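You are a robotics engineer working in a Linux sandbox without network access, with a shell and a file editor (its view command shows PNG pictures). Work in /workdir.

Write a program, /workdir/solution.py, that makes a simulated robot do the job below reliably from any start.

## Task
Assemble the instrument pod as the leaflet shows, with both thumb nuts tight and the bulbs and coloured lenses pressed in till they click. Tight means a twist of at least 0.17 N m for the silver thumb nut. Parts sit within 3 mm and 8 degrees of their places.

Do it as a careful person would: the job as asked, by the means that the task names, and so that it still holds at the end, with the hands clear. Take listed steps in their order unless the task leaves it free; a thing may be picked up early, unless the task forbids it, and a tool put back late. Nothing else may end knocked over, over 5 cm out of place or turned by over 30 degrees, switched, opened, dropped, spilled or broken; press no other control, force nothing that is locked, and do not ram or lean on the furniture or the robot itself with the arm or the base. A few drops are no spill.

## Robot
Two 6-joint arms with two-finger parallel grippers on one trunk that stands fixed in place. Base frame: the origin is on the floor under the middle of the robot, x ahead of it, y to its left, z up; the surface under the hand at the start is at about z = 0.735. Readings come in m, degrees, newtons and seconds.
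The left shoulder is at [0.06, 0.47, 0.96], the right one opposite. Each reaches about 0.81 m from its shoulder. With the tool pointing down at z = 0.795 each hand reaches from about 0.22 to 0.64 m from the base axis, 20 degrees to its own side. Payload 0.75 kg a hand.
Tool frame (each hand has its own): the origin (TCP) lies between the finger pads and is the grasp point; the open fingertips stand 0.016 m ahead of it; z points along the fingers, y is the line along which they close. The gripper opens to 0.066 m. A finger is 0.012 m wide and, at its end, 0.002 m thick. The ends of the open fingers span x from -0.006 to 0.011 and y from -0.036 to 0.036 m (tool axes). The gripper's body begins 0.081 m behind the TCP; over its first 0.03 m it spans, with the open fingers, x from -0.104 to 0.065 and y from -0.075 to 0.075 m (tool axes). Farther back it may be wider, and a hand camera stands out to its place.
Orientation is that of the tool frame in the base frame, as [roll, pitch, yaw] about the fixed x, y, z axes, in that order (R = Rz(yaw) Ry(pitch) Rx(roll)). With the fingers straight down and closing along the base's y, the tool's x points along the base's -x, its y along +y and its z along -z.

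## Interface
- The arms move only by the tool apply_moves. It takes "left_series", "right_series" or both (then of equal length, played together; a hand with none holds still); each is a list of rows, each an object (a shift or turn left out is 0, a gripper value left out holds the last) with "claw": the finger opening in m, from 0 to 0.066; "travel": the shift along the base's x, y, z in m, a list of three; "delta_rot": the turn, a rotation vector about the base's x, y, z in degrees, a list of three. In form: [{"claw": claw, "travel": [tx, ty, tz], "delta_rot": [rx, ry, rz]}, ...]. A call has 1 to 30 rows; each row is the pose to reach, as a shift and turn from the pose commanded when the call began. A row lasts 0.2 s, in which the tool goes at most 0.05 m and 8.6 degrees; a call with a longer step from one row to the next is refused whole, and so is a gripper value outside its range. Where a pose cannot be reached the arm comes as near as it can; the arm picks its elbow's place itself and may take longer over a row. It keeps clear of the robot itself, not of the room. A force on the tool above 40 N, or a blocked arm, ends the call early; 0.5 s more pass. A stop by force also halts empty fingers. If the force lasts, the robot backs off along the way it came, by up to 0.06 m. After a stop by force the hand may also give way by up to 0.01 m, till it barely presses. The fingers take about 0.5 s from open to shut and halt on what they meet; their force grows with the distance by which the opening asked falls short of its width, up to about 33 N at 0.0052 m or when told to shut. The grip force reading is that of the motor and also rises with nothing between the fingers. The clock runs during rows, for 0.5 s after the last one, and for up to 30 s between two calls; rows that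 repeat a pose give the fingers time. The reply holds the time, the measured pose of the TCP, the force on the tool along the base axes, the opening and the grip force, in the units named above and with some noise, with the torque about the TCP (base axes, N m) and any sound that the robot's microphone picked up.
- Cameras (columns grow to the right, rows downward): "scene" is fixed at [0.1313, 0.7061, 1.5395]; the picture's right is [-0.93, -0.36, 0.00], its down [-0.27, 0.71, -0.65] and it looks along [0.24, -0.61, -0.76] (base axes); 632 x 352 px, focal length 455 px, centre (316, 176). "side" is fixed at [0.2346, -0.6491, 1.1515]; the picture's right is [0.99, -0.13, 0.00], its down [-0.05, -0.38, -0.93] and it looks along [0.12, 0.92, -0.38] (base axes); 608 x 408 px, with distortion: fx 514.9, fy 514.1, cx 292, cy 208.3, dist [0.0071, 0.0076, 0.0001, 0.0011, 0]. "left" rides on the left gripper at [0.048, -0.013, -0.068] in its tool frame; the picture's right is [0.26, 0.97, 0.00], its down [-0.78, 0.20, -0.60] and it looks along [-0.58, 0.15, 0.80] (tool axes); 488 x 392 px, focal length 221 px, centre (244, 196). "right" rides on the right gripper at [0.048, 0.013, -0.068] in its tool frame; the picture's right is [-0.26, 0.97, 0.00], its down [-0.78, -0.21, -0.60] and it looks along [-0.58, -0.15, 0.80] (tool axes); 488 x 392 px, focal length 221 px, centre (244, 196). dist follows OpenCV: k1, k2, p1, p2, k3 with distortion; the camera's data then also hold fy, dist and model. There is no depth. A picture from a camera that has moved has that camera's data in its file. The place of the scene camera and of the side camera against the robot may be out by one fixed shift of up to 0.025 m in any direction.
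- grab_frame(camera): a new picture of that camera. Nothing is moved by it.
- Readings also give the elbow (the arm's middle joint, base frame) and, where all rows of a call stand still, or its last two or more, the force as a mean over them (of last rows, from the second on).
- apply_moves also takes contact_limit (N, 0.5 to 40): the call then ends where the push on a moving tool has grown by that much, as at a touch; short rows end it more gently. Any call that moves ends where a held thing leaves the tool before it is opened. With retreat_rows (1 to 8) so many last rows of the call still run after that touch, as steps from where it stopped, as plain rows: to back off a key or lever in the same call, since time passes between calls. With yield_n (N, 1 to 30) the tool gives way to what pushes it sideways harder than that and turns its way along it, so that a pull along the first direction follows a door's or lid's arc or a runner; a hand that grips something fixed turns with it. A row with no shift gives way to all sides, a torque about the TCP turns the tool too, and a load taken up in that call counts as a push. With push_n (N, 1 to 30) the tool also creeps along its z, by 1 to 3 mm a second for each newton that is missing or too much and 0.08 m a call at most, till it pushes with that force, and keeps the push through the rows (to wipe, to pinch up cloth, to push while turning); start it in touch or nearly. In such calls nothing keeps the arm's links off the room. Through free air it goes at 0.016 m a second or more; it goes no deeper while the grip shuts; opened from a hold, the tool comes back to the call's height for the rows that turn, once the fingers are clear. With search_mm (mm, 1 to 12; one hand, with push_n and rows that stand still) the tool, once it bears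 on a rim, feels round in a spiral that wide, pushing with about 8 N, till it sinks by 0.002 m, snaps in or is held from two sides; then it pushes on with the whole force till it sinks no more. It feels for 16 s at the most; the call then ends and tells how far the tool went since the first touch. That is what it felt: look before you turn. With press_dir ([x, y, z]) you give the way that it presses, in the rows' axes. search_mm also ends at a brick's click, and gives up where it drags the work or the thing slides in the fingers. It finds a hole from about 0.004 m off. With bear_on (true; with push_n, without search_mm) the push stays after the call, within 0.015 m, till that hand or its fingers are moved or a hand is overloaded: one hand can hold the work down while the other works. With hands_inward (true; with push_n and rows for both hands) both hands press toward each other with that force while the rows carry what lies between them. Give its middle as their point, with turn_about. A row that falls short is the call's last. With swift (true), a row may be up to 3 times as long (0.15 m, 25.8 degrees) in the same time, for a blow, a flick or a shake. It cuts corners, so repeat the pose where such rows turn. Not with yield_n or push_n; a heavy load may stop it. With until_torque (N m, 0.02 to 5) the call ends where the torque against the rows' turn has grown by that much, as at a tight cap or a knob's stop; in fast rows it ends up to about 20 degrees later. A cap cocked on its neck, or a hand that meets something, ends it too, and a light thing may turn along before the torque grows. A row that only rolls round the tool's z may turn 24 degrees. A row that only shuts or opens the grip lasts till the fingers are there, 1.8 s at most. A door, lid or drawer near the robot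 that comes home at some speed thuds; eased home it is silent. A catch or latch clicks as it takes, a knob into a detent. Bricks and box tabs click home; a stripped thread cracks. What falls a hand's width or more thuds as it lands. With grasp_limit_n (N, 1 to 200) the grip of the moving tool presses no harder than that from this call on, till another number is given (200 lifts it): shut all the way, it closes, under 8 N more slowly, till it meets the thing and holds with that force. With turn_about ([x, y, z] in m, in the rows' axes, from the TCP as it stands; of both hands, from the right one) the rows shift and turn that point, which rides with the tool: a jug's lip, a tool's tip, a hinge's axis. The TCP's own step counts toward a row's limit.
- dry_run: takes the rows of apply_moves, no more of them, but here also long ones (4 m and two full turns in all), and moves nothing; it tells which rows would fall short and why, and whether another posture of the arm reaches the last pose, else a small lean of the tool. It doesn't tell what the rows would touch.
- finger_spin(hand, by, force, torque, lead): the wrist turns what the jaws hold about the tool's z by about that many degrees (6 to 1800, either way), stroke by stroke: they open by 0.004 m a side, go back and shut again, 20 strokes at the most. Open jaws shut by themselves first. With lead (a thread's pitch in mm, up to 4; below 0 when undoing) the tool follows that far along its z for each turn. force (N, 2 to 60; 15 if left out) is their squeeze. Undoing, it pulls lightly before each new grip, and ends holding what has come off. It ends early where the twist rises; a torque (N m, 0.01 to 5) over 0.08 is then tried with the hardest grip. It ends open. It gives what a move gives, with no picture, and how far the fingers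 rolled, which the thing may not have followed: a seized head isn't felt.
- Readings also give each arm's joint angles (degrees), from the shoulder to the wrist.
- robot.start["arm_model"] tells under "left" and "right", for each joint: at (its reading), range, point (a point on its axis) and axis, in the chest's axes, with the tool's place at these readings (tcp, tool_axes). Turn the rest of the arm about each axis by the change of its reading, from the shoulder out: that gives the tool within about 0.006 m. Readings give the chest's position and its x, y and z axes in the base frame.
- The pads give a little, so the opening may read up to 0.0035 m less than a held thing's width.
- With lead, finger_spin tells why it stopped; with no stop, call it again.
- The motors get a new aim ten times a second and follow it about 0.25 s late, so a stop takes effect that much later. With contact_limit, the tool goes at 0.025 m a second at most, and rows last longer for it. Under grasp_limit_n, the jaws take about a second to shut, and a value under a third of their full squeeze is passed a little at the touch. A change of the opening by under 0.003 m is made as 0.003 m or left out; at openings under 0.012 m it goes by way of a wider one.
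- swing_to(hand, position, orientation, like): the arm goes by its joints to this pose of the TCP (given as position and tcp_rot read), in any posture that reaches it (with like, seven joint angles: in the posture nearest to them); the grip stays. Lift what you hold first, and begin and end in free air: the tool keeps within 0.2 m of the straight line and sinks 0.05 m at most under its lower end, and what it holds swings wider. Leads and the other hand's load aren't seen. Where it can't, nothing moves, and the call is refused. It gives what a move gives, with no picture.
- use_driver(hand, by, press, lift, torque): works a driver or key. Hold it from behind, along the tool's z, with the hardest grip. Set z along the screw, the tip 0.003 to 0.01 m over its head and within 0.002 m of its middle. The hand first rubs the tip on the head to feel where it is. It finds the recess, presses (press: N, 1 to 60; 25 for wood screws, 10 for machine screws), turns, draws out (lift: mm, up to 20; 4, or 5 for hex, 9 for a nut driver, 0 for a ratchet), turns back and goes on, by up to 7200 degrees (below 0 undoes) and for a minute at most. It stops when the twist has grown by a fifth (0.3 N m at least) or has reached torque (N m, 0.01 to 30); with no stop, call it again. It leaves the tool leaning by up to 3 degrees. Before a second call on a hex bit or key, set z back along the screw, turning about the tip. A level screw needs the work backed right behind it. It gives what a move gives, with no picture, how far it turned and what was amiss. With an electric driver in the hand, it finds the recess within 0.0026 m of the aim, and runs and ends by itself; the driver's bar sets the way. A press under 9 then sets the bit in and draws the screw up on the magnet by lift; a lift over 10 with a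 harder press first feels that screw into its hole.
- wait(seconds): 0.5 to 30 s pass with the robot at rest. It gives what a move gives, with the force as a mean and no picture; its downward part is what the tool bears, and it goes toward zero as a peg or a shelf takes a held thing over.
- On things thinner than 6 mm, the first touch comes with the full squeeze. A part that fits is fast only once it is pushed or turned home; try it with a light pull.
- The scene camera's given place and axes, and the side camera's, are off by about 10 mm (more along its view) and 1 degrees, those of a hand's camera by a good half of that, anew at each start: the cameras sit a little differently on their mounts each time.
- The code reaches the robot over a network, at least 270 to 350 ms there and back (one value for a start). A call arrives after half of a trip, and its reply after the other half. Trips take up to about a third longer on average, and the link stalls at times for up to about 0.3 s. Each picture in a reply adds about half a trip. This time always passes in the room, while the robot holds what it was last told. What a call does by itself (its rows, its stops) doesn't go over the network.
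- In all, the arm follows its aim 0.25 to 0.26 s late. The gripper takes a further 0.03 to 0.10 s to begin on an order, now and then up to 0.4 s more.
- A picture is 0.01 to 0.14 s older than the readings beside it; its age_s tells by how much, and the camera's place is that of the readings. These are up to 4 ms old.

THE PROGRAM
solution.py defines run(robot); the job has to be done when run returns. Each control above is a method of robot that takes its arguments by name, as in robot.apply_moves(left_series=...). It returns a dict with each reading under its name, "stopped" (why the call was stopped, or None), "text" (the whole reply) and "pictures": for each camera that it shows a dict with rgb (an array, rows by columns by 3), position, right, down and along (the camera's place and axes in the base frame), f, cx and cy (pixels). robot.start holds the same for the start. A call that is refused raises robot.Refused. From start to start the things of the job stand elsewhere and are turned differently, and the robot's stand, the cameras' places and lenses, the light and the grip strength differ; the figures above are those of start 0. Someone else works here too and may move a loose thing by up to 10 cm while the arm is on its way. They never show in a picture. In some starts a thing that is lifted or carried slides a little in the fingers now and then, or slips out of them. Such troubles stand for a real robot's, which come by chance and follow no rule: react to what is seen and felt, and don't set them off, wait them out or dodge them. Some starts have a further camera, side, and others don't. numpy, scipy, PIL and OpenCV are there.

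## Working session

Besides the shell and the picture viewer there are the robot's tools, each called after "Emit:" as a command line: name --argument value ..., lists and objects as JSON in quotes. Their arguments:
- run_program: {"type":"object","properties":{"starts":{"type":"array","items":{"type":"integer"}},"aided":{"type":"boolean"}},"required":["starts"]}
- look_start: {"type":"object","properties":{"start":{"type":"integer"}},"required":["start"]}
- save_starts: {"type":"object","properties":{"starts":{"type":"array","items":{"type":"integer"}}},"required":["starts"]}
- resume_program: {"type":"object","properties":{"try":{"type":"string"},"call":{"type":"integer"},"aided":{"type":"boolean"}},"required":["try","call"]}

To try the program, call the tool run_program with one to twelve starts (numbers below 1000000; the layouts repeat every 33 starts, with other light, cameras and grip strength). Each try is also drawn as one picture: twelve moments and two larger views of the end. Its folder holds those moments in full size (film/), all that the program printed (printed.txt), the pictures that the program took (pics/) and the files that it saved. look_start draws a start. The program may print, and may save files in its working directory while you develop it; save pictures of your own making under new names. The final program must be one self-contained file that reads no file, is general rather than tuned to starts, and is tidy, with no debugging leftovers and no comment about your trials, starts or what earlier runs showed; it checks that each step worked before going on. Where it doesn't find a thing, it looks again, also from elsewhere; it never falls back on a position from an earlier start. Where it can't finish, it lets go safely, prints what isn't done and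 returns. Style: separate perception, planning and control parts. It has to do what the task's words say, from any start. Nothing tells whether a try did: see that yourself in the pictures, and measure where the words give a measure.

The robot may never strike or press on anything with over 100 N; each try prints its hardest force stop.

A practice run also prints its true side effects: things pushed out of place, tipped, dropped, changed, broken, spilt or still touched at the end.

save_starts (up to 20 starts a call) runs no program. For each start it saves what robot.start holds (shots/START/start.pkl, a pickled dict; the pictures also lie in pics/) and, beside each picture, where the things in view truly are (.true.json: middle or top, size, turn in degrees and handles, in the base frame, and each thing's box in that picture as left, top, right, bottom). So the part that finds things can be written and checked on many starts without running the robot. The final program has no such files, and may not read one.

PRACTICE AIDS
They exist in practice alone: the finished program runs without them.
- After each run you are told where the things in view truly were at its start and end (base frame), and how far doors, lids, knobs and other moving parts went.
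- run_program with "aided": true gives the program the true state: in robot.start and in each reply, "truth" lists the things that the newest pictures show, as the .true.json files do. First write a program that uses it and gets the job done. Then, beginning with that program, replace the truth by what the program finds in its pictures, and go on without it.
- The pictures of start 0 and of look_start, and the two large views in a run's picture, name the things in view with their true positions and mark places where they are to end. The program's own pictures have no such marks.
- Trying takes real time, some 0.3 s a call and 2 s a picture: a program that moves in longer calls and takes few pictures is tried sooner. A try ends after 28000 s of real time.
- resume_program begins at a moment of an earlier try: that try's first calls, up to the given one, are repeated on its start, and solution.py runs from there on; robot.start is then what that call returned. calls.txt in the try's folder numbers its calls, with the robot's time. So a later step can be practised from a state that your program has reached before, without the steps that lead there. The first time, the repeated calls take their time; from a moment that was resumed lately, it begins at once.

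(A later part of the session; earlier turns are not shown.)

Emit:
run_program --starts '[1,2,4,5,7,10,14,16,6,9,12,27]' --aided true

```text
start 1: the program ran to its end; ended at 1238 s after 651 calls; force stops 0; side effects: pod bulb1 on the floor; picture: runs/033_start1/film.png
truly, at the start (base frame, m): black pod back middle [0.365, -0.03, 0.77], turned -90.0 degrees; speedometer middle [0.31, 0.314, 0.752], turned 131.0 degrees; fuel gauge middle [0.498, 0.202, 0.762], turned 6.0 degrees; teal pod fascia middle [0.482, -0.03, 0.759], turned -90.0 degrees; small panel bulb middle [0.224, 0.059, 0.741], turned -92.0 degrees; small panel bulb middle [0.209, 0.168, 0.741], turned -2.0 degrees; small panel bulb middle [0.292, 0.049, 0.751], turned -21.0 degrees; silver thumb nut middle [0.544, -0.199, 0.741], turned -9.0 degrees; silver thumb nut middle [0.523, -0.27, 0.751], turned -78.0 degrees; green warning lens middle [0.277, -0.183, 0.751], turned -171.0 degrees; blue warning lens middle [0.357, -0.341, 0.741], turned 102.0 degrees; red warning lens middle [0.481, -0.215, 0.751], turned 66.0 degrees; pod parts board middle [0.385, -0.03, 0.745], turned -90.0 degrees; pod leaflet middle [0.72, -0.096, 0.868], turned -85.0 degrees; yellow patch lead middle [0.514, -0.515, 0.737]; yellow plug middle [0.609, -0.479, 0.741], turned -90.0 degrees
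truly, at the end (base frame, m): black pod back middle [0.362, -0.032, 0.77], turned -90.0 degrees; speedometer middle [0.31, 0.314, 0.752], turned 131.0 degrees; fuel gauge middle [0.359, -0.074, 0.773], turned -108.0 degrees; teal pod fascia middle [0.482, -0.03, 0.759], turned -90.0 degrees; small panel bulb middle [0.362, -0.04, 0.763], turned 90.0 degrees; small panel bulb middle [0.858, -0.475, 0.006], turned -3.0 degrees; small panel bulb middle [0.387, -0.04, 0.763], turned -86.0 degrees; silver thumb nut middle [0.544, -0.199, 0.741], turned -9.0 degrees; silver thumb nut middle [0.523, -0.27, 0.751], turned -78.0 degrees; green warning lens middle [0.277, -0.183, 0.751], turned -171.0 degrees; blue warning lens middle [0.357, -0.341, 0.741], turned 102.0 degrees; red warning lens middle [0.481, -0.215, 0.751], turned 66.0 degrees; yellow patch lead middle [0.514, -0.515, 0.737]; orange work shirt middle [0.589, 0.495, 0.781], its own corners (two of the hem, then the upper outer ends) [[0.549, 0.535, 0.737], [0.483, 0.461, 0.737], [0.605, 0.435, 0.736], [0.513, 0.602, 0.736]], the middle of its top edge [0.59, 0.497, 0.737], 12% lying open; red patch lead middle [0.514, -0.645, 0.737]; yellow plug middle [0.609, -0.479, 0.741], turned -90.0 degrees

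start 2: the program ran to its end; ended at 830 s after 437 calls; force stops 0; side effects: none; picture: runs/033_start2/film.png
truly, at the start (base frame, m): black pod back middle [0.465, -0.03, 0.77], turned -90.0 degrees; speedometer middle [0.609, 0.159, 0.762], turned 66.0 degrees; fuel gauge middle [0.51, 0.263, 0.762], turned 115.0 degrees; teal pod fascia middle [0.582, -0.03, 0.759], turned -90.0 degrees; small panel bulb middle [0.359, 0.04, 0.751], turned 146.0 degrees; small panel bulb middle [0.348, 0.184, 0.751], turned 27.0 degrees; small panel bulb middle [0.398, -0.072, 0.751], turned 83.0 degrees; silver thumb nut middle [0.6, -0.208, 0.751], turned -113.0 degrees; silver thumb nut middle [0.55, -0.297, 0.751], turned -54.0 degrees; green warning lens middle [0.39, -0.227, 0.751], turned -167.0 degrees; blue warning lens middle [0.354, -0.159, 0.751], turned -91.0 degrees; red warning lens middle [0.642, -0.219, 0.741], turned -104.0 degrees; pod parts board middle [0.485, -0.03, 0.745], turned -90.0 degrees
truly, at the end (base frame, m): black pod back middle [0.46, -0.035, 0.77], turned -92.0 degrees; speedometer middle [0.609, 0.159, 0.762], turned 66.0 degrees; fuel gauge middle [0.437, -0.111, 0.774], turned -165.0 degrees; teal pod fascia middle [0.582, -0.03, 0.759], turned -90.0 degrees; small panel bulb middle [0.46, -0.043, 0.763], turned -136.0 degrees; small panel bulb middle [0.435, -0.043, 0.763], turned 103.0 degrees; small panel bulb middle [0.485, -0.044, 0.763], turned 168.0 degrees; silver thumb nut middle [0.6, -0.208, 0.751], turned -113.0 degrees; silver thumb nut middle [0.55, -0.297, 0.751], turned -54.0 degrees; green warning lens middle [0.39, -0.228, 0.751], turned -167.0 degrees; blue warning lens middle [0.354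, -0.159, 0.752], turned -123.0 degrees; red warning lens middle [0.642, -0.219, 0.741], turned -104.0 degrees; yellow patch lead middle [0.614, -0.515, 0.737]

start 4: the program ran to its end; ended at 912 s after 489 calls; force stops 0; side effects: none; picture: runs/033_start4/film.png
truly, at the start (base frame, m): black pod back middle [0.415, 0.02, 0.77], turned -90.0 degrees; speedometer middle [0.506, 0.218, 0.762], turned -89.0 degrees; fuel gauge middle [0.606, 0.202, 0.752], turned 0.0 degrees; teal pod fascia middle [0.532, 0.02, 0.759], turned -90.0 degrees; small panel bulb middle [0.247, 0.16, 0.741], turned 33.0 degrees; small panel bulb middle [0.352, 0.173, 0.751], turned -92.0 degrees; small panel bulb middle [0.323, 0.296, 0.751], turned 55.0 degrees; silver thumb nut middle [0.529, -0.166, 0.751], turned -11.0 degrees; silver thumb nut middle [0.517, -0.237, 0.751], turned -32.0 degrees; green warning lens middle [0.312, -0.145, 0.751], turned 179.0 degrees; blue warning lens middle [0.356, -0.308, 0.741], turned -123.0 degrees; red warning lens middle [0.365, -0.163, 0.751], turned -117.0 degrees; pod parts board middle [0.435, 0.02, 0.745], turned -90.0 degrees
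truly, at the end (base frame, m): black pod back middle [0.415, 0.018, 0.77], turned -90.0 degrees; speedometer middle [0.506, 0.218, 0.762], turned -89.0 degrees; fuel gauge middle [0.677, 0.261, 0.752], turned 2.0 degrees; teal pod fascia middle [0.532, 0.02, 0.759], turned -90.0 degrees; small panel bulb middle [0.415, 0.01, 0.763], turned -106.0 degrees; small panel bulb middle [0.44, 0.01, 0.763], turned 165.0 degrees; small panel bulb middle [0.39, 0.01, 0.763], turned -120.0 degrees; silver thumb nut middle [0.529, -0.166, 0.751], turned -11.0 degrees; silver thumb nut middle [0.517, -0.237, 0.751], turned -32.0 degrees; green warning lens middle [0.312, -0.145, 0.751], turned 179.0 degrees; blue warning lens middle [0.356, -0.308, 0.741], turned -123.0 degrees; red warning lens middle [0.366, -0.163, 0.751], turned -117.0 degrees; yellow patch lead middle [0.564, -0.465, 0.737]; orange work shirt middle [0.639, 0.545, 0.781], its own corners (two of the hem, then the upper outer ends) [[0.599, 0.585, 0.737], [0.533, 0.51, 0.737], [0.655, 0.485, 0.736], [0.563, 0.651, 0.736]], the middle of its top edge [0.64, 0.547, 0.737], 12% lying open

start 5: the program ran to its end; ended at 922 s after 473 calls; force stops 0; side effects: none; picture: runs/033_start5/film.png
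truly, at the start (base frame, m): black pod back middle [0.475, 0.182, 0.77], turned -88.0 degrees; speedometer middle [0.478, 0.418, 0.762], turned 173.0 degrees; fuel gauge middle [0.586, 0.348, 0.762], turned 16.0 degrees; teal pod fascia middle [0.592, 0.186, 0.759], turned -88.0 degrees; small panel bulb middle [0.36, 0.272, 0.751], turned -98.0 degrees; small panel bulb middle [0.357, 0.394, 0.751], turned 164.0 degrees; small panel bulb middle [0.373, 0.095, 0.751], turned 129.0 degrees; silver thumb nut middle [0.543, 0.04, 0.751], turned 146.0 degrees; silver thumb nut middle [0.59, -0.102, 0.751], turned -164.0 degrees; green warning lens middle [0.394, 0.032, 0.751], turned 98.0 degrees; blue warning lens middle [0.319, 0.004, 0.741], turned 178.0 degrees; red warning lens middle [0.503, -0.008, 0.751], turned -142.0 degrees; pod parts board middle [0.495, 0.182, 0.745], turned -88.0 degrees
truly, at the end (base frame, m): black pod back middle [0.477, 0.181, 0.77], turned -88.0 degrees; speedometer middle [0.478, 0.418, 0.762], turned 173.0 degrees; fuel gauge middle [0.458, 0.105, 0.772], turned -129.0 degrees; teal pod fascia middle [0.592, 0.186, 0.759], turned -88.0 degrees; small panel bulb middle [0.477, 0.173, 0.763], turned -148.0 degrees; small panel bulb middle [0.452, 0.172, 0.763], turned 62.0 degrees; small panel bulb middle [0.502, 0.173, 0.763], turned 46.0 degrees; silver thumb nut middle [0.543, 0.04, 0.751], turned 146.0 degrees; silver thumb nut middle [0.59, -0.102, 0.751], turned -164.0 degrees; green warning lens middle [0.394, 0.032, 0.751], turned 98.0 degrees; blue warning lens middle [0.319, 0.004, 0.741], turned 178.0 degrees; red warning lens middle [0.503, -0.008, 0.751], turned -142.0 degrees; red patch lead middle [0.614,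 -0.445, 0.737]; pod parts board middle [0.495, 0.182, 0.745], turned -88.0 degrees

start 7: the program ran to its end; ended at 1545 s after 819 calls; force stops 0; side effects: none; picture: runs/033_start7/film.png
truly, at the start (base frame, m): black pod back middle [0.368, 0.108, 0.77], turned -89.0 degrees; speedometer middle [0.413, 0.359, 0.762], turned -113.0 degrees; fuel gauge middle [0.429, 0.431, 0.752], turned 85.0 degrees; teal pod fascia middle [0.485, 0.109, 0.759], turned -89.0 degrees; small panel bulb middle [0.259, 0.395, 0.751], turned -162.0 degrees; small panel bulb middle [0.299, 0.156, 0.751], turned -141.0 degrees; small panel bulb middle [0.258, 0.073, 0.751], turned -105.0 degrees; silver thumb nut middle [0.422, -0.042, 0.751], turned -135.0 degrees; silver thumb nut middle [0.548, -0.086, 0.748], turned 87.0 degrees; green warning lens middle [0.395, -0.143, 0.751], turned -89.0 degrees; blue warning lens middle [0.323, -0.203, 0.741], turned 6.0 degrees; red warning lens middle [0.563, 0.079, 0.741], turned -14.0 degrees; pod parts board middle [0.388, 0.108, 0.745], turned -89.0 degrees; yellow patch lead middle [0.514, -0.365, 0.737]; yellow plug middle [0.609, -0.329, 0.741], turned -90.0 degrees; pod leaflet middle [0.718, 0.156, 0.868], turned -84.0 degrees
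truly, at the end (base frame, m): black pod back middle [0.544, 0.342, 0.768], turned 90.0 degrees; speedometer middle [0.353, 0.341, 0.762], turned -112.0 degrees; fuel gauge middle [0.429, 0.431, 0.752], turned 84.0 degrees; teal pod fascia middle [0.485, 0.109, 0.759], turned -89.0 degrees; small panel bulb middle [0.259, 0.395, 0.751], turned -162.0 degrees; small panel bulb middle [0.559, 0.339, 0.75], turned 84.0 degrees; small panel bulb middle [0.52, 0.329, 0.757], turned 1.0 degrees; silver thumb nut middle [0.422, -0.042, 0.751], turned -135.0 degrees; silver thumb nut middle [0.548, -0.086, 0.748], turned 87.0 degrees; green warning lens middle [0.395, -0.143, 0.751], turned -89.0 degrees; blue warning lens middle [0.323, -0.203, 0.741], turned 6.0 degrees; red warning lens middle [0.563, 0.079, 0.741], turned -14.0 degrees; red patch lead middle [0.514, -0.495, 0.737]; yellow patch lead middle [0.514, -0.365, 0.737]; red plug middle [0.609, -0.459, 0.741], turned -90.0 degrees; yellow plug middle [0.609, -0.401, 0.741], turned -90.0 degrees

start 10: the program ran to its end; ended at 963 s after 528 calls; force stops 0; side effects: none; picture: runs/033_start10/film.png
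truly, at the start (base frame, m): black pod back middle [0.415, 0.094, 0.77], turned -89.0 degrees; speedometer middle [0.501, 0.39, 0.762], turned 75.0 degrees; fuel gauge middle [0.519, 0.256, 0.762], turned 23.0 degrees; teal pod fascia middle [0.532, 0.096, 0.759], turned -89.0 degrees; small panel bulb middle [0.334, 0.19, 0.751], turned 83.0 degrees; small panel bulb middle [0.309, 0.105, 0.751], turned 98.0 degrees; small panel bulb middle [0.264, 0.143, 0.741], turned 4.0 degrees; silver thumb nut middle [0.59, -0.066, 0.746], turned -14.0 degrees; silver thumb nut middle [0.541, -0.149, 0.751], turned 19.0 degrees; green warning lens middle [0.328, -0.163, 0.751], turned -132.0 degrees; blue warning lens middle [0.335, -0.024, 0.751], turned -132.0 degrees; red warning lens middle [0.434, -0.049, 0.751], turned -121.0 degrees; pod parts board middle [0.435, 0.094, 0.745], turned -89.0 degrees; yellow patch lead middle [0.564, -0.365, 0.737]
truly, at the end (base frame, m): black pod back middle [0.41, 0.097, 0.77], turned -89.0 degrees; speedometer middle [0.501, 0.39, 0.762], turned 75.0 degrees; fuel gauge middle [0.436, 0.015, 0.77], turned 67.0 degrees; teal pod fascia middle [0.532, 0.096, 0.759], turned -89.0 degrees; small panel bulb middle [0.41, 0.089, 0.763], turned -145.0 degrees; small panel bulb middle [0.435, 0.089, 0.763], turned -73.0 degrees; small panel bulb middle [0.385, 0.089, 0.763], turned 106.0 degrees; silver thumb nut middle [0.591, -0.066, 0.746], turned -15.0 degrees; silver thumb nut middle [0.541, -0.148, 0.751], turned 19.0 degrees; green warning lens middle [0.327, -0.163, 0.751], turned -132.0 degrees; blue warning lens middle [0.335, -0.024, 0.751], turned -132.0 degrees; red warning lens middle [0.434, -0.049, 0.751], turned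 -121.0 degrees; red patch lead middle [0.564, -0.495, 0.737]; yellow patch lead middle [0.564, -0.365, 0.737]

start 14: the program ran to its end; ended at 997 s after 520 calls; force stops 0; side effects: none; picture: runs/033_start14/film.png
truly, at the start (base frame, m): black pod back middle [0.482, -0.053, 0.77], turned -89.0 degrees; speedometer middle [0.432, 0.307, 0.752], turned 4.0 degrees; fuel gauge middle [0.593, 0.103, 0.762], turned -26.0 degrees; teal pod fascia middle [0.599, -0.051, 0.759], turned -89.0 degrees; small panel bulb middle [0.404, 0.004, 0.751], turned -166.0 degrees; small panel bulb middle [0.377, 0.121, 0.751], turned 44.0 degrees; small panel bulb middle [0.33, 0.102, 0.741], turned 88.0 degrees; silver thumb nut middle [0.516, -0.193, 0.751], turned -149.0 degrees; silver thumb nut middle [0.614, -0.339, 0.751], turned -115.0 degrees; green warning lens middle [0.333, -0.026, 0.741], turned 170.0 degrees; blue warning lens middle [0.359, -0.102, 0.751], turned -172.0 degrees; red warning lens middle [0.444, -0.192, 0.751], turned -136.0 degrees; pod parts board middle [0.502, -0.052, 0.745], turned -89.0 degrees
truly, at the end (base frame, m): black pod back middle [0.481, -0.054, 0.77], turned -89.0 degrees; speedometer middle [0.432, 0.307, 0.752], turned 4.0 degrees; fuel gauge middle [0.476, -0.109, 0.772], turned -77.0 degrees; teal pod fascia middle [0.599, -0.051, 0.759], turned -89.0 degrees; small panel bulb middle [0.506, -0.062, 0.763], turned -74.0 degrees; small panel bulb middle [0.481, -0.062, 0.763], turned -125.0 degrees; small panel bulb middle [0.456, -0.063, 0.763], turned -89.0 degrees; silver thumb nut middle [0.516, -0.193, 0.751], turned -149.0 degrees; silver thumb nut middle [0.614, -0.339, 0.751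], turned -115.0 degrees; green warning lens middle [0.333, -0.026, 0.741], turned 170.0 degrees; blue warning lens middle [0.359, -0.102, 0.751], turned -172.0 degrees; red warning lens middle [0.444, -0.192, 0.751], turned -136.0 degrees; yellow patch lead middle [0.614, -0.515, 0.737]

start 16: the program ran to its end; ended at 1164 s after 599 calls; force stops 0; side effects: none; picture: runs/033_start16/film.png
truly, at the start (base frame, m): black pod back middle [0.42, 0.015, 0.77], turned -92.0 degrees; speedometer middle [0.46, 0.296, 0.762], turned -9.0 degrees; fuel gauge middle [0.574, 0.235, 0.762], turned -128.0 degrees; teal pod fascia middle [0.537, 0.011, 0.759], turned -92.0 degrees; small panel bulb middle [0.336, 0.367, 0.741], turned 100.0 degrees; small panel bulb middle [0.311, 0.295, 0.751], turned 53.0 degrees; small panel bulb middle [0.309, 0.192, 0.751], turned 81.0 degrees; silver thumb nut middle [0.377, -0.132, 0.751], turned -138.0 degrees; silver thumb nut middle [0.567, -0.232, 0.751], turned -31.0 degrees; green warning lens middle [0.462, -0.297, 0.741], turned -122.0 degrees; blue warning lens middle [0.384, -0.282, 0.751], turned -93.0 degrees; red warning lens middle [0.44, -0.153, 0.751], turned 70.0 degrees; pod parts board middle [0.44, 0.014, 0.745], turned -92.0 degrees
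truly, at the end (base frame, m): black pod back middle [0.416, 0.011, 0.77], turned -91.0 degrees; speedometer middle [0.46, 0.296, 0.762], turned -9.0 degrees; fuel gauge middle [0.415, -0.041, 0.769], turned -163.0 degrees; teal pod fascia middle [0.537, 0.011, 0.759], turned -92.0 degrees; small panel bulb middle [0.391, 0.003, 0.763], turned -32.0 degrees; small panel bulb middle [0.416, 0.003, 0.763], turned 44.0 degrees; small panel bulb middle [0.441, 0.002, 0.763], turned 164.0 degrees; silver thumb nut middle [0.377, -0.132, 0.751], turned -138.0 degrees; silver thumb nut middle [0.567, -0.232, 0.751], turned -31.0 degrees; green warning lens middle [0.462, -0.297, 0.741], turned -122.0 degrees; blue warning lens middle [0.384, -0.283, 0.751], turned -93.0 degrees; red warning lens middle [0.44, -0.153, 0.751], turned 70.0 degrees; yellow patch lead middle [0.564, -0.465, 0.737]; red patch lead middle [0.564, -0.595, 0.737]; orange work shirt middle [0.639, 0.545, 0.781], its own corners (two of the hem, then the upper outer ends) [[0.599, 0.585, 0.737], [0.533, 0.51, 0.737], [0.655, 0.485, 0.736], [0.563, 0.651, 0.736]], the middle of its top edge [0.64, 0.547, 0.737], 12% lying open

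start 6: the program ran to its end; ended at 873 s after 534 calls; force stops 0; side effects: none; picture: runs/033_start6/film.png
truly, at the start (base frame, m): black pod back middle [0.357, -0.016, 0.77], turned -88.0 degrees; speedometer middle [0.351, 0.278, 0.762], turned 24.0 degrees; fuel gauge middle [0.511, 0.22, 0.762], turned -172.0 degrees; teal pod fascia middle [0.474, -0.013, 0.759], turned -88.0 degrees; small panel bulb middle [0.254, 0.052, 0.751], turned -118.0 degrees; small panel bulb middle [0.26, 0.002, 0.751], turned -128.0 degrees; small panel bulb middle [0.236, 0.23, 0.751], turned -134.0 degrees; silver thumb nut middle [0.418, -0.192, 0.751], turned -88.0 degrees; silver thumb nut middle [0.526, -0.281, 0.751], turned 59.0 degrees; green warning lens middle [0.388, -0.357, 0.741], turned 75.0 degrees; blue warning lens middle [0.243, -0.278, 0.751], turned -141.0 degrees; red warning lens middle [0.399, -0.154, 0.751], turned 166.0 degrees; pod parts board middle [0.377, -0.016, 0.745], turned -88.0 degrees; yellow patch lead middle [0.514, -0.515, 0.737]; yellow plug middle [0.609, -0.479, 0.741], turned -90.0 degrees; pod leaflet middle [0.703, -0.019, 0.868], turned -84.0 degrees
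truly, at the end (base frame, m): black pod back middle [0.356, -0.016, 0.77], turned -89.0 degrees; speedometer middle [0.351, 0.278, 0.762], turned 24.0 degrees; fuel gauge middle [0.511, 0.22, 0.762], turned -172.0 degrees; teal pod fascia middle [0.355, -0.015, 0.778], turned -89.0 degrees; small panel bulb middle [0.254, 0.052, 0.751], turned -118.0 degrees; small panel bulb middle [0.26, 0.002, 0.751], turned -128.0 degrees; small panel bulb middle [0.236, 0.23, 0.751], turned -134.0 degrees; silver thumb nut middle [0.418, -0.192, 0.751], turned -88.0 degrees; silver thumb nut middle [0.358, 0.033, 0.755], turned 161.0 degrees; green warning lens middle [0.38, -0.023, 0.794], turned 76.0 degrees; blue warning lens middle [0.376, 0.031, 0.756], turned -152.0 degrees; red warning lens middle [0.399, -0.154, 0.751], turned 166.0 degrees; yellow patch lead middle [0.514, -0.515, 0.737]; orange work shirt middle [0.589, 0.495, 0.781], its own corners (two of the hem, then the upper outer ends) [[0.549, 0.535, 0.737], [0.483, 0.46, 0.737], [0.605, 0.435, 0.736], [0.513, 0.601, 0.736]], the middle of its top edge [0.59, 0.497, 0.737], 12% lying open; red patch lead middle [0.514, -0.645, 0.737]; yellow plug middle [0.609, -0.479, 0.741], turned -90.0 degrees

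start 9: the program ran to its end; ended at 1101 s after 672 calls; force stops 0; side effects: none; picture: runs/033_start9/film.png
truly, at the start (base frame, m): black pod back middle [0.415, -0.08, 0.77], turned -90.0 degrees; speedometer middle [0.433, 0.191, 0.762], turned 13.0 degrees; fuel gauge middle [0.535, 0.104, 0.762], turned 76.0 degrees; teal pod fascia middle [0.532, -0.08, 0.759], turned -90.0 degrees; small panel bulb middle [0.293, -0.018, 0.751], turned -121.0 degrees; small panel bulb middle [0.321, 0.05, 0.751], turned -56.0 degrees; small panel bulb middle [0.336, 0.229, 0.741], turned -153.0 degrees; silver thumb nut middle [0.432, -0.26, 0.751], turned -110.0 degrees; silver thumb nut middle [0.547, -0.294, 0.751], turned 102.0 degrees; green warning lens middle [0.296, -0.276, 0.751], turned -141.0 degrees; blue warning lens middle [0.484, -0.353, 0.751], turned -16.0 degrees; red warning lens middle [0.495, -0.254, 0.751], turned 83.0 degrees; pod parts board middle [0.435, -0.08, 0.745], turned -90.0 degrees; pod leaflet middle [0.755, -0.03, 0.868], turned -108.0 degrees
truly, at the end (base frame, m): black pod back middle [0.415, -0.079, 0.77], turned -90.0 degrees; speedometer middle [0.433, 0.191, 0.762], turned 13.0 degrees; fuel gauge middle [0.535, 0.104, 0.762], turned 76.0 degrees; teal pod fascia middle [0.415, -0.08, 0.778], turned -90.0 degrees; small panel bulb middle [0.293, -0.018, 0.751], turned -121.0 degrees; small panel bulb middle [0.321, 0.05, 0.751], turned -56.0 degrees; small panel bulb middle [0.336, 0.229, 0.741], turned -153.0 degrees; silver thumb nut middle [0.428, -0.04, 0.755], turned 172.0 degrees; silver thumb nut middle [0.547, -0.294, 0.751], turned 102.0 degrees; green warning lens middle [0.44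, -0.088, 0.794], turned -165.0 degrees; blue warning lens middle [0.387, -0.071, 0.756], turned 118.0 degrees; red warning lens middle [0.528, -0.304, 0.752], turned -3.0 degrees; yellow patch lead middle [0.564, -0.565, 0.737]; orange work shirt middle [0.639, 0.445, 0.781], its own corners (two of the hem, then the upper outer ends) [[0.599, 0.485, 0.737], [0.533, 0.41, 0.737], [0.655, 0.385, 0.736], [0.563, 0.551, 0.736]], the middle of its top edge [0.64, 0.447, 0.737], 12% lying open

start 12: the program ran to its end; ended at 912 s after 514 calls; force stops 0; side effects: none; picture: runs/033_start12/film.png
truly, at the start (base frame, m): black pod back middle [0.363, 0.017, 0.77], turned -88.0 degrees; speedometer middle [0.308, 0.368, 0.752], turned 174.0 degrees; fuel gauge middle [0.513, 0.228, 0.762], turned -3.0 degrees; teal pod fascia middle [0.48, 0.021, 0.759], turned -88.0 degrees; small panel bulb middle [0.251, 0.306, 0.751], turned 59.0 degrees; small panel bulb middle [0.277, 0.146, 0.751], turned 42.0 degrees; small panel bulb middle [0.243, 0.068, 0.751], turned -107.0 degrees; silver thumb nut middle [0.397, -0.158, 0.751], turned 119.0 degrees; silver thumb nut middle [0.502, -0.187, 0.751], turned -23.0 degrees; green warning lens middle [0.417, -0.263, 0.751], turned -67.0 degrees; blue warning lens middle [0.313, -0.138, 0.751], turned -75.0 degrees; red warning lens middle [0.485, -0.118, 0.751], turned -103.0 degrees; pod parts board middle [0.383, 0.018, 0.745], turned -88.0 degrees; yellow patch lead middle [0.514, -0.465, 0.737]; yellow plug middle [0.609, -0.429, 0.741], turned -90.0 degrees; yellow plug middle [0.609, -0.501, 0.741], turned -90.0 degrees
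truly, at the end (base frame, m): black pod back middle [0.362, 0.018, 0.77], turned -88.0 degrees; speedometer middle [0.308, 0.368, 0.752], turned 174.0 degrees; fuel gauge middle [0.513, 0.229, 0.762], turned -3.0 degrees; teal pod fascia middle [0.362, 0.018, 0.778], turned -88.0 degrees; small panel bulb middle [0.251, 0.306, 0.751], turned 59.0 degrees; small panel bulb middle [0.276, 0.146, 0.751], turned 43.0 degrees; small panel bulb middle [0.243, 0.068, 0.751], turned -107.0 degrees; silver thumb nut middle [0.363, 0.083, 0.759], turned 71.0 degrees; silver thumb nut middle [0.502, -0.187, 0.751], turned -23.0 degrees; green warning lens middle [0.387, 0.01, 0.794], turned -72.0 degrees; blue warning lens middle [0.362, 0.01, 0.794], turned -180.0 degrees; red warning lens middle [0.485, -0.118, 0.751], turned -104.0 degrees; yellow patch lead middle [0.514, -0.465, 0.737]; orange work shirt middle [0.589, 0.545, 0.781], its own corners (two of the hem, then the upper outer ends) [[0.549, 0.585, 0.737], [0.483, 0.51, 0.737], [0.605, 0.485, 0.736], [0.513, 0.651, 0.736]], the middle of its top edge [0.59, 0.547, 0.737], 12% lying open; red patch lead middle [0.514, -0.595, 0.737]; yellow plug middle [0.609, -0.429, 0.741], turned -90.0 degrees

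start 27: the program ran to its end; ended at 766 s after 439 calls; force stops 0; side effects: none; picture: runs/033_start27/film.png
truly, at the start (base frame, m): black pod back middle [0.363, -0.021, 0.77], turned -86.0 degrees; speedometer middle [0.475, 0.251, 0.762], turned -123.0 degrees; fuel gauge middle [0.474, 0.145, 0.762], turned 14.0 degrees; teal pod fascia middle [0.48, -0.014, 0.759], turned -86.0 degrees; small panel bulb middle [0.248, 0.194, 0.751], turned 115.0 degrees; small panel bulb middle [0.23, 0.122, 0.751], turned 144.0 degrees; small panel bulb middle [0.252, 0.154, 0.751], turned 27.0 degrees; silver thumb nut middle [0.488, -0.16, 0.751], turned -74.0 degrees; silver thumb nut middle [0.466, -0.312, 0.751], turned 0.0 degrees; green warning lens middle [0.274, 0.062, 0.751], turned 41.0 degrees; blue warning lens middle [0.29, -0.008, 0.751], turned 57.0 degrees; red warning lens middle [0.381, -0.159, 0.751], turned 59.0 degrees; pod parts board middle [0.383, -0.02, 0.745], turned -86.0 degrees
truly, at the end (base frame, m): black pod back middle [0.363, -0.022, 0.77], turned -87.0 degrees; speedometer middle [0.475, 0.251, 0.762], turned -123.0 degrees; fuel gauge middle [0.474, 0.145, 0.762], turned 14.0 degrees; teal pod fascia middle [0.363, -0.022, 0.778], turned -87.0 degrees; small panel bulb middle [0.248, 0.194, 0.751], turned 115.0 degrees; small panel bulb middle [0.23, 0.122, 0.751], turned 145.0 degrees; small panel bulb middle [0.252, 0.154, 0.751], turned 27.0 degrees; silver thumb nut middle [0.488, -0.16, 0.751], turned -74.0 degrees; silver thumb nut middle [0.352, 0.006, 0.759], turned -8.0 degrees; green warning lens middle [0.388, -0.029, 0.794], turned 109.0 degrees; blue warning lens middle [0.363,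 -0.03, 0.794], turned 153.0 degrees; red warning lens middle [0.381, -0.159, 0.751], turned 59.0 degrees; yellow patch lead middle [0.514, -0.515, 0.737]; orange work shirt middle [0.589, 0.495, 0.781], its own corners (two of the hem, then the upper outer ends) [[0.549, 0.535, 0.737], [0.483, 0.46, 0.737], [0.605, 0.435, 0.736], [0.513, 0.601, 0.736]], the middle of its top edge [0.59, 0.497, 0.737], 12% lying open; red patch lead middle [0.514, -0.645, 0.737]; yellow plug middle [0.609, -0.479, 0.741], turned -90.0 degrees
```

```bash
cd /workdir; for s in 1 2 4 5 7 10 14 16; do echo "=== $s"; grep -E "DROP|TRUTH|PRINT|GAVE|EXC|CK|END" runs/033_start$s/log.txt | cut -c1-150 | sed -E 's/^\[([0-9]+) [0-9]+s\] +/\1 /; s/PRINT Trying again: /~/' | tr '\n' '|' | cut -c1-2300; echo; done
```

```text
=== 1
60 CK 0|66 PICK bulb left relay -0/0 roll-0 cost 3.2 open 24/24|70 ~the bulb has moved|83 TRUTH [-141 89 -4] t90; [-156 198 -4] t90; [-73 79 6] t90; [-74 144 6] t90;|83 ~the bulb was not where it had been|88 PICK bulb left relay 0/0 roll0 cost 3.2 open 24/24|108 PICK bulb left final 45/-45 roll0 cost 1.7 open 24/24|126 DROP bulb [24 34 66]|138 TRUTH [-141 89 -4] t90; [-156 198 -4] t90; [-73 79 6] t90; [-73 144 6] t90; [-74 144 77] t90; [23 260 77] t90; [21 261 6] t90; [92 114 83|138 ~dropped|154 PICK bulb right final 47/-45 roll-15 cost 6.7 open 17/24|188 CK 1|194 PICK bulb left relay 15/15 roll-0 cost 2.9 open 24/24|221 PICK bulb left final 45/-45 roll0 cost 1.3 open 24/24|240 DROP bulb [-17 33 66]|251 TRUTH [-143 91 -3] t90; [-156 198 -4] t90; [-73 79 6] t90; [-73 144 6] t90; [-74 144 77] t90; [22 260 79] t90; [21 260 6] t90; [92 114 83|251 ~dropped|257 PICK bulb right relay -15/-15 roll-0 cost 3.4 open 24/24|282 PICK bulb right final 45/-45 roll-0 cost 1.8 open 24/24|322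 CK 2|328 PICK bulb left relay 15/0 MAKESHIFT 0.8 w27 skew0 roll0 cost 4.9 open 39/39|352 PICK bulb left final 45/-45 roll0 cost 1.5 open 24/20|369 DROP bulb [-34 -16 69]|425 TRUTH [-143 91 -3] t90; [-157 198 -4] t90; [-73 79 6] t90; [-73 144 6] t90; [-74 144 77] t90; [22 260 79] t90; [21 260 6] t90; [92 114 83|425 ~dropped|470 TRUTH [-143 91 -3] t90; [-157 198 -4] t90; [-73 79 6] t90; [-73 144 6] t90; [-74 144 77] t90; [22 260 79] t90; [21 260 6] t90; [92 114 83|470 ~no bulb was found|515 TRUTH [-143 91 -3] t90; [-157 198 -4] t90; [-73 79 6] t90; [-73 144 6] t90; [-74 144 77] t90; [22 260 79] t90; [21 260 6] t90; [92 114 83|515 ~no bulb was found|560 TRUTH [-143 91 -3] t90; [-157 198 -4] t90; [-73 79 6] t90; [-73 144 6] t90; [-74 144 77] t90; [22 260 79] t90; [21 260 6] t90; [92 114 8|560 GAVE UP 2 no bulb was found|560 CK 4|567 PICK fuel gauge left final -30/-30 roll0 cost 0.4 open 52/52|581 DROP fuel gauge [5 -62 67]|594 TRUTH [-6 -44 28] t63;|594 ~dropped|616 TRUTH [-6 -44 28] t63;|616 ~the fuel gauge was not where it had been|630 ~no way was found to bring the fuel gauge to its place|646 GAVE UP 4 no way was found to bring the fuel gauge to its place|648 END cpu 334 wall 1727 mem 231 fitted 2|

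=== 2
60 CK 0|67 PICK bulb right relay -8/-7 roll0 cost 2.8 open 24/24|89 PICK bulb right final 45/-45 roll0 cost 1.3 open 24/24|108 DROP bulb [18 -25 70]|119 TRUTH [-106 70 6] t90; [-117 214 6] t90; [-67 -41 6] t90; [-68 -42 77] t90; [-98 -260 79] t90; [-100 -261 15] t90; [-98 -260 6] t90; [-89|119 ~dropped|127 PICK bulb right final -23/-22 roll0 cost 0.3 open 24/24|163 CK 1|169 PICK bulb left final 45/-45 roll-0 cost 2.5 open 24/24|188 DROP bulb [8 -47 67]|201 TRUTH [-107 69 6] t90; [-117 214 6] t90; [-67 -41 6] t90; [-68 -42 77] t90; [-98 -260 79] t90; [-100 -261 15] t90; [-98 -260 6] t90; [-89|201 ~dropped|209 PICK bulb right final -15/-15 roll-0 cost 0.1 open 24/24|244 CK 2|250 PICK bulb left final 45/-45 roll-0 cost 1.3 open 24/24|267 DROP bulb [-22 11 67]|279 TRUTH [-107 69 6] t90; [-117 214 6] t90; [-67 -41 6] t90; [-68 -42 77] t90; [-98 -260 79] t90; [-100 -261 15] t90; [-98 -260 6] t90; [-89|279 ~dropped|293 PICK bulb right final -16/-15 roll-0 cost 0.2 open 24/24|330 CK 4|336 PICK fuel gauge left relay -15/-15 roll1 cost 1.6 open 52/52|361 PICK fuel gauge right final -15/-15 roll0 cost 0.1 open 52/52|378 DROP fuel gauge [-14 -96 68]|390 TRUTH [-28 -81 29] t73;|390 ~dropped|404 ~no way was found to bring the fuel gauge to its place|419 ~no way was found to bring the fuel gauge to its place|434 GAVE UP 4 no way was found to bring the fuel gauge to its place|436 END cpu 163 wall 1231 mem 226 fitted 3|

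=== 4
60 CK 0|68 PICK bulb left final 38/-52 roll0 cost 1.8 open 24/24|85 DROP bulb [38 -6 72]|96 TRUTH [-168 140 -4] t90; [-62 153 6] t90; [-92 276 6] t90; [-62 153 77] t90; [-67 160 124] t87; [-20 127 122] t82; [15 74 127] t55; [22 -2|96 ~dropped|119 PICK bulb right relay -30/-30 roll-0 cost 3.2 open 24/24|150 PICK bulb right final 45/-45 roll-0 cost 1.1 open 24/24|188 CK 1|201 PICK bulb left relay -38/-38 roll0 cost 3.3 open 24/24|226 PICK bulb left final 37/-52 roll-0 cost 0.8 open 24/24|240 DROP bulb [15 -44 68]|252 TRUTH [-169 140 -4] t90; [-62 153 6] t90; [-92 276 6] t90; [-62 153 77] t90; [-67 160 124] t87; [-20 127 122] t82; [15 74 127] t55; [22 -|252 ~dropped|257 PICK bulb right relay 8/8 roll-0 cost 2.5 open 24/24|282 PICK bulb right final 37/-52 roll-0 cost 0.8 open 24/24|324 CK 2|332 PICK bulb left relay -22/-23 roll0 cost 3.4 open 20/24|352 PICK bulb left final 45/-45 roll0 cost 1.4 open 24/20|369 DROP bulb [-18 -26 72]|380 TRUTH [-169 140 -4] t90; [-62 153 6] t90; [-92 276 6] t90; [-62 153 77] t90; [-67 160 124] t87; [-20 127 122] t82; [15 74 127] t55; [22 -|380 ~dropped|386 PICK bulb right relay -15/0 MAKESHIFT 0.8 w27 skew0 roll0 cost 4.6 open 39/39|420 PICK bulb right final 45/-45 roll0 cost 1.4 open 24/24|453 CK 4|474 TRUTH [262 241 7] t0;|474 ~the fuel gauge was not where it had been|478 ~no way was found to bring the fuel gauge to its place|482 ~no way was found to bring the fuel gauge to its place|486 GAVE UP 4 no way was found to bring the fuel gauge to its place|487 END cpu 197 wall 1377 mem 229 fitted 3|

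=== 5
61 CK 0|69 PICK bulb left final 52/-38 roll0 cost 2.2 open 24/24|87 DROP bulb [35 20 69]|98 TRUTH [-112 95 6] t90; [-111 217 6] t90; [-105 -84 6] t90; [-107 -82 75] t90; [-91 -102 138] t98; [-75 -108 119] t80; [-81 -89 101] t73; [|98 ~dropped|105 PICK bulb left relay -21/-15 roll-15 cost 4.6 open 20/24|126 PICK bulb left final 45/-45 roll-0 cost 1.6 open 24/20|163 CK 1|168 PICK bulb left final 38/-52 roll-0 cost 0.9 open 24/24|183 DROP bulb [-0 -27 72]|194 TRUTH [-111 95 6] t90; [-111 217 6] t90; [-105 -84 6] t90; [-107 -82 75] t90; [-91 -102 138] t98; [-75 -108 119] t80; [-81 -89 101] t73; |194 ~dropped|201 PICK bulb left relay -31/-7 roll30 cost 5.0 open 20/24|224 PICK bulb left final 45/-45 roll0 cost 1.3 open 24/24|262 CK 2|267 PICK bulb left final 45/-45 roll-0 cost 2.0 open 24/24|284 DROP bulb [-38 -19 68]|295 TRUTH [-111 95 6] t90; [-111 217 6] t90; [-105 -84 6] t90; [-107 -82 75] t90; [-91 -102 138] t98; [-75 -108 119] t80; [-81 -89 101] t73; |295 ~dropped|307 PICK bulb left relay 15/0 MAKESHIFT 1.3 w27 skew0 roll0 cost 6.2 open 32/39|333 PICK bulb left final 45/-45 roll-0 cost 1.5 open 24/20|371 CK 4|376 PICK fuel gauge left final -15/-15 roll-0 cost 0.1 open 52/52|392 DROP fuel gauge [-3 -95 68]|404 TRUTH [-20 -76 27] t70;|404 ~dropped|426 TRUTH [-20 -76 27] t70;|426 ~the fuel gauge was not where it had been|441 PICK fuel gauge left final -1/0 roll0 cost 0.2 open 52/52|447 ~the fuel gauge has moved|470 TRUTH [-20 -76 27] t70;|470 GAVE UP 4 the fuel gauge was not where it had been|471 END cpu 245 wall 1442 mem 231 fitted 3|

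=== 7
61 CK 0|67 PICK bulb left relay 0/0 roll0 cost 2.7 open 24/24|89 PICK bulb left final 45/-45 roll0 cost 1.0 open 24/24|108 DROP bulb [31 27 70]|119 TRUTH [-105 289 6] t90; [-69 51 6] t90; [-111 -33 6] t90; [-68 51 77] t90; [43 117 77] t90; [143 220 78] t90; [138 220 14] t90; [141 220 |119 ~dropped|124 PICK bulb left relay 31/8 MAKESHIFT 1.4 w12 skew0 roll30 cost 10.1 open 17/24|134 ~the fingers did not shut on the bulb as they should|144 PICK bulb left relay 7/8 roll0 cost 5.7 open 24/24|175 TRUTH [-104 289 6] t90; [-69 51 6] t90; [-111 -33 6] t90; [-68 51 77] t90; [43 117 77] t90; [139 221 72] t90; [148 220 13] t90; [141 220 |175 ~the bulb was not where it had been|180 PICK bulb left relay 0/-15 MAKESHIFT 0.8 w27 skew0 roll0 cost 4.2 open 39/39|202 PICK bulb left final 38/-52 roll-0 cost 1.8 open 24/24|233 GAVE UP 0 the pod was not found|233 CK 1|241 PICK bulb left relay 0/0 roll-0 cost 2.6 open 24/24|285 TRUTH [-104 289 6] t90; [-69 51 6] t90; [-111 -33 6] t90; [-68 51 77] t90; [43 117 77] t90; [141 223 75] t90; [154 219 13] t92; [141 220 |285 ~the bulb was not where it had been|357 TRUTH [-104 289 6] t90; [-69 51 6] t90; [-111 -33 6] t90; [-68 51 77] t90; [43 117 77] t90; [141 223 75] t90; [154 219 13] t92; [141 220 |357 ~the bulb was not where it had been|430 TRUTH [-104 289 6] t90; [-69 51 6] t90; [-111 -33 6] t90; [-68 51 77] t90; [43 117 77] t90; [141 223 75] t90; [154 219 13] t92; [141 220 |430 ~the bulb was not where it had been|503 TRUTH [-104 289 6] t90; [-69 51 6] t90; [-111 -33 6] t90; [-68 51 77] t90; [43 117 77] t90; [141 223 75] t90; [154 219 13] t92; [141 220|503 GAVE UP 1 the bulb was not where it had been|503 CK 2|533 TRUTH [-104 289 6] t90; [-69 51 6] t90; [-111 -33 6] t90; [-68 51 77] t90; [43 117 77] t90; [141 223 75] t90; [154 219 13] t92; [141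 220|533 ~the bulb was not where it had been|605 TRUTH [-104 289 6] t90; [-69 51 6] t90; [-111 -33 6] t90; [-68 51 77] t90; [43 117 77] t90; [141 223 75] t90; [154 219 13] t92; [141 220|605 ~the bulb was not where it had been|635 TRUTH [-104 289 6] t90; [-69 51 6] t90; [-111 -33 6] t90; [-68 51 77] t90; [43 117 77] t90; [141 223 75] t90; [154 219 13] t92; [141 220|635 ~the bulb was not where it had been|685 TRUTH [-104 289 6] t90; [-69 51 6] t90; [-111 -33 6] t90; [-68 51 77] t90; [43 117 77] t90; 

=== 10
60 CK 0|66 PICK bulb left final 45/-45 roll-0 cost 1.6 open 24/24|81 DROP bulb [38 -35 68]|92 TRUTH [-79 97 6] t90; [-107 12 6] t90; [-150 51 -4] t90; [-107 13 76] t90; [-88 -8 128] t96; [-28 -30 126] t83; [-9 -7 120] t78; [22 -4 13|92 ~dropped|97 PICK bulb left relay 17/8 roll-15 cost 4.9 open 17/24|117 PICK bulb left final 45/-45 roll-0 cost 1.6 open 24/24|181 CK 1|186 PICK bulb left final 37/-52 roll0 cost 0.9 open 24/24|205 DROP bulb [8 -38 73]|216 TRUTH [-77 97 6] t90; [-107 12 6] t90; [-150 51 -4] t90; [-107 13 76] t90; [-88 -8 128] t96; [-28 -30 126] t83; [-9 -7 120] t78; [22 -4 1|216 ~dropped|221 PICK bulb left relay -27/-23 roll-15 cost 4.6 open 17/24|247 PICK bulb left final 45/-45 roll-0 cost 1.3 open 24/24|313 CK 2|318 PICK bulb left relay -8/-8 roll-0 cost 3.0 open 24/24|339 PICK bulb left final 45/-45 roll0 cost 1.6 open 24/20|356 DROP bulb [-24 -41 72]|367 TRUTH [-77 97 6] t90; [-107 12 6] t90; [-150 51 -4] t90; [-107 13 76] t90; [-88 -8 128] t96; [-28 -30 126] t83; [-9 -7 120] t78; [22 -4 1|367 ~dropped|372 PICK bulb left relay -0/0 roll0 cost 3.0 open 24/24|392 PICK bulb left final 53/-38 roll0 cost 1.7 open 24/24|456 CK 4|461 PICK fuel gauge left final -15/-15 roll1 cost 0.1 open 52/52|479 DROP fuel gauge [2 -19 67]|491 TRUTH [20 -80 25] t162;|491 ~dropped|504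 ~no way was found to bring the fuel gauge to its place|511 ~no way was found to bring the fuel gauge to its place|524 GAVE UP 4 no way was found to bring the fuel gauge to its place|525 END cpu 198 wall 1434 mem 229 fitted 3|

=== 14
60 CK 0|65 PICK bulb right final 45/-45 roll-0 cost 1.3 open 24/24|81 DROP bulb [37 -19 63]|92 TRUTH [-78 59 6] t90; [-102 175 6] t90; [-149 157 -4] t90; [-78 59 76] t90; [-23 27 80] t61; [26 -7 78] t1; [36 -19 78] t1; [-28 -32 10] t|92 ~dropped|97 PICK bulb right relay 8/8 MAKESHIFT 1.9 w12 skew40 roll0 cost 6.6 open 24/24|119 PICK bulb right final 52/-38 roll-0 cost 1.7 open 24/24|154 CK 1|162 PICK bulb left relay -7/-7 roll0 cost 2.8 open 24/24|191 PICK bulb right final 37/-52 roll0 cost 1.4 open 24/24|207 DROP bulb [6 23 72]|219 TRUTH [-78 59 6] t90; [-101 174 6] t90; [-149 157 -4] t90; [-78 59 76] t90; [-23 27 80] t61; [25 -9 81] t1; [36 -19 78] t1; [-27 -33 10] |219 ~dropped|227 PICK bulb right relay -20/15 roll-16 cost 3.9 open 24/24|248 PICK bulb right final 53/-38 roll-0 cost 1.5 open 24/24|297 CK 2|303 PICK bulb left final 45/-45 roll-0 cost 2.3 open 24/24|318 DROP bulb [-20 -5 67]|331 TRUTH [-78 59 6] t90; [-101 174 6] t90; [-149 157 -4] t90; [-78 59 76] t90; [-23 27 80] t61; [25 -9 81] t1; [36 -19 78] t1; [-27 -33 10] |331 ~dropped|336 PICK bulb right relay 0/0 roll-0 cost 6.2 open 17/24|356 PICK bulb right final 45/-45 roll-0 cost 1.2 open 24/24|397 CK 4|403 PICK fuel gauge left relay 30/30 roll1 cost 2.0 open 52/52|425 PICK fuel gauge right final -15/-15 roll-0 cost 0.1 open 52/52|438 DROP fuel gauge [12 -41 68]|450 TRUTH [-7 -57 27] t71;|450 ~dropped|473 TRUTH [-7 -57 27] t71;|473 ~the fuel gauge was not where it had been|497 TRUTH [-7 -57 27] t71;|497 ~the fuel gauge was not where it had been|512 GAVE UP 4 no way was found to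 bring the fuel gauge to its place|514 END cpu 225 wall 1480 mem 229 fitted 3|

=== 16
60 CK 0|66 PICK bulb left final 38/-52 roll0 cost 1.6 open 24/24|74 ~the bulb has moved|88 TRUTH [-96 349 -4] t90; [-119 276 6] t90; [-117 173 6] t90; [-59 86 6] t90;|88 ~the bulb was not where it had been|93 PICK bulb left relay -0/0 MAKESHIFT 0.8 w27 skew0 roll0 cost 3.9 open 39/39|112 PICK bulb left final 45/-45 roll-0 cost 1.5 open 24/24|126 DROP bulb [28 -14 69]|139 TRUTH [-96 349 -4] t90; [-119 276 6] t90; [-117 173 6] t90; [-60 85 6] t90; [-59 84 76] t90; [-101 59 78] t90; [-101 61 14] t90; [-101 60|139 ~dropped|147 PICK bulb right relay -30/-15 roll-29 cost 7.4 open 17/24|179 PICK bulb right final 45/-45 roll-0 cost 1.2 open 24/24|219 CK 1|225 PICK bulb left final 38/-52 roll0 cost 0.9 open 24/24|245 DROP bulb [-12 -20 72]|258 TRUTH [-96 349 -4] t90; [-119 276 6] t90; [-117 173 6] t90; [-60 85 6] t90; [-59 84 76] t90; [-101 59 78] t90; [-101 61 14] t90; [-101 60|258 ~dropped|263 PICK bulb right relay 15/0 MAKESHIFT 1.3 w12 skew0 roll-15 cost 5.8 open 24/24|283 PICK bulb right final 37/-52 roll-0 cost 0.9 open 24/24|319 CK 2|327 PICK bulb left final 45/-45 roll-0 cost 2.4 open 24/24|346 DROP bulb [-22 -50 70]|358 TRUTH [-95 349 -4] t90; [-119 276 6] t90; [-117 173 6] t90; [-60 85 6] t90; [-59 84 76] t90; [-101 59 78] t90; [-101 61 14] t90; [-101 60|358 ~dropped|373 PICK bulb right relay -20/0 MAKESHIFT 1.8 w27 skew0 roll-19 cost 6.8 open 35/39|396 PICK bulb right final 45/-45 roll0 cost 1.9 open 24/24|436 CK 4|442 PICK fuel gauge left final -30/-30 roll0 cost 0.4 open 52/52|459 DROP fuel gauge [6 -25 68]|472 TRUTH [21 -84 25] t160;|472 ~dropped|516 TRUTH [21 -84 25] t160;|516 ~the fuel gauge was not where it had been|531 ~neither hand can take the fuel gauge|547 PICK fuel gauge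 right final -14/-15 roll-13 cost 0.9 open 48/52|592 TRUTH [-3 -56 24] t167;|592 GAVE UP 4 the fuel gauge is not home in its place|593 END cpu 291 wall 1652 mem 233 fitted 3|
```

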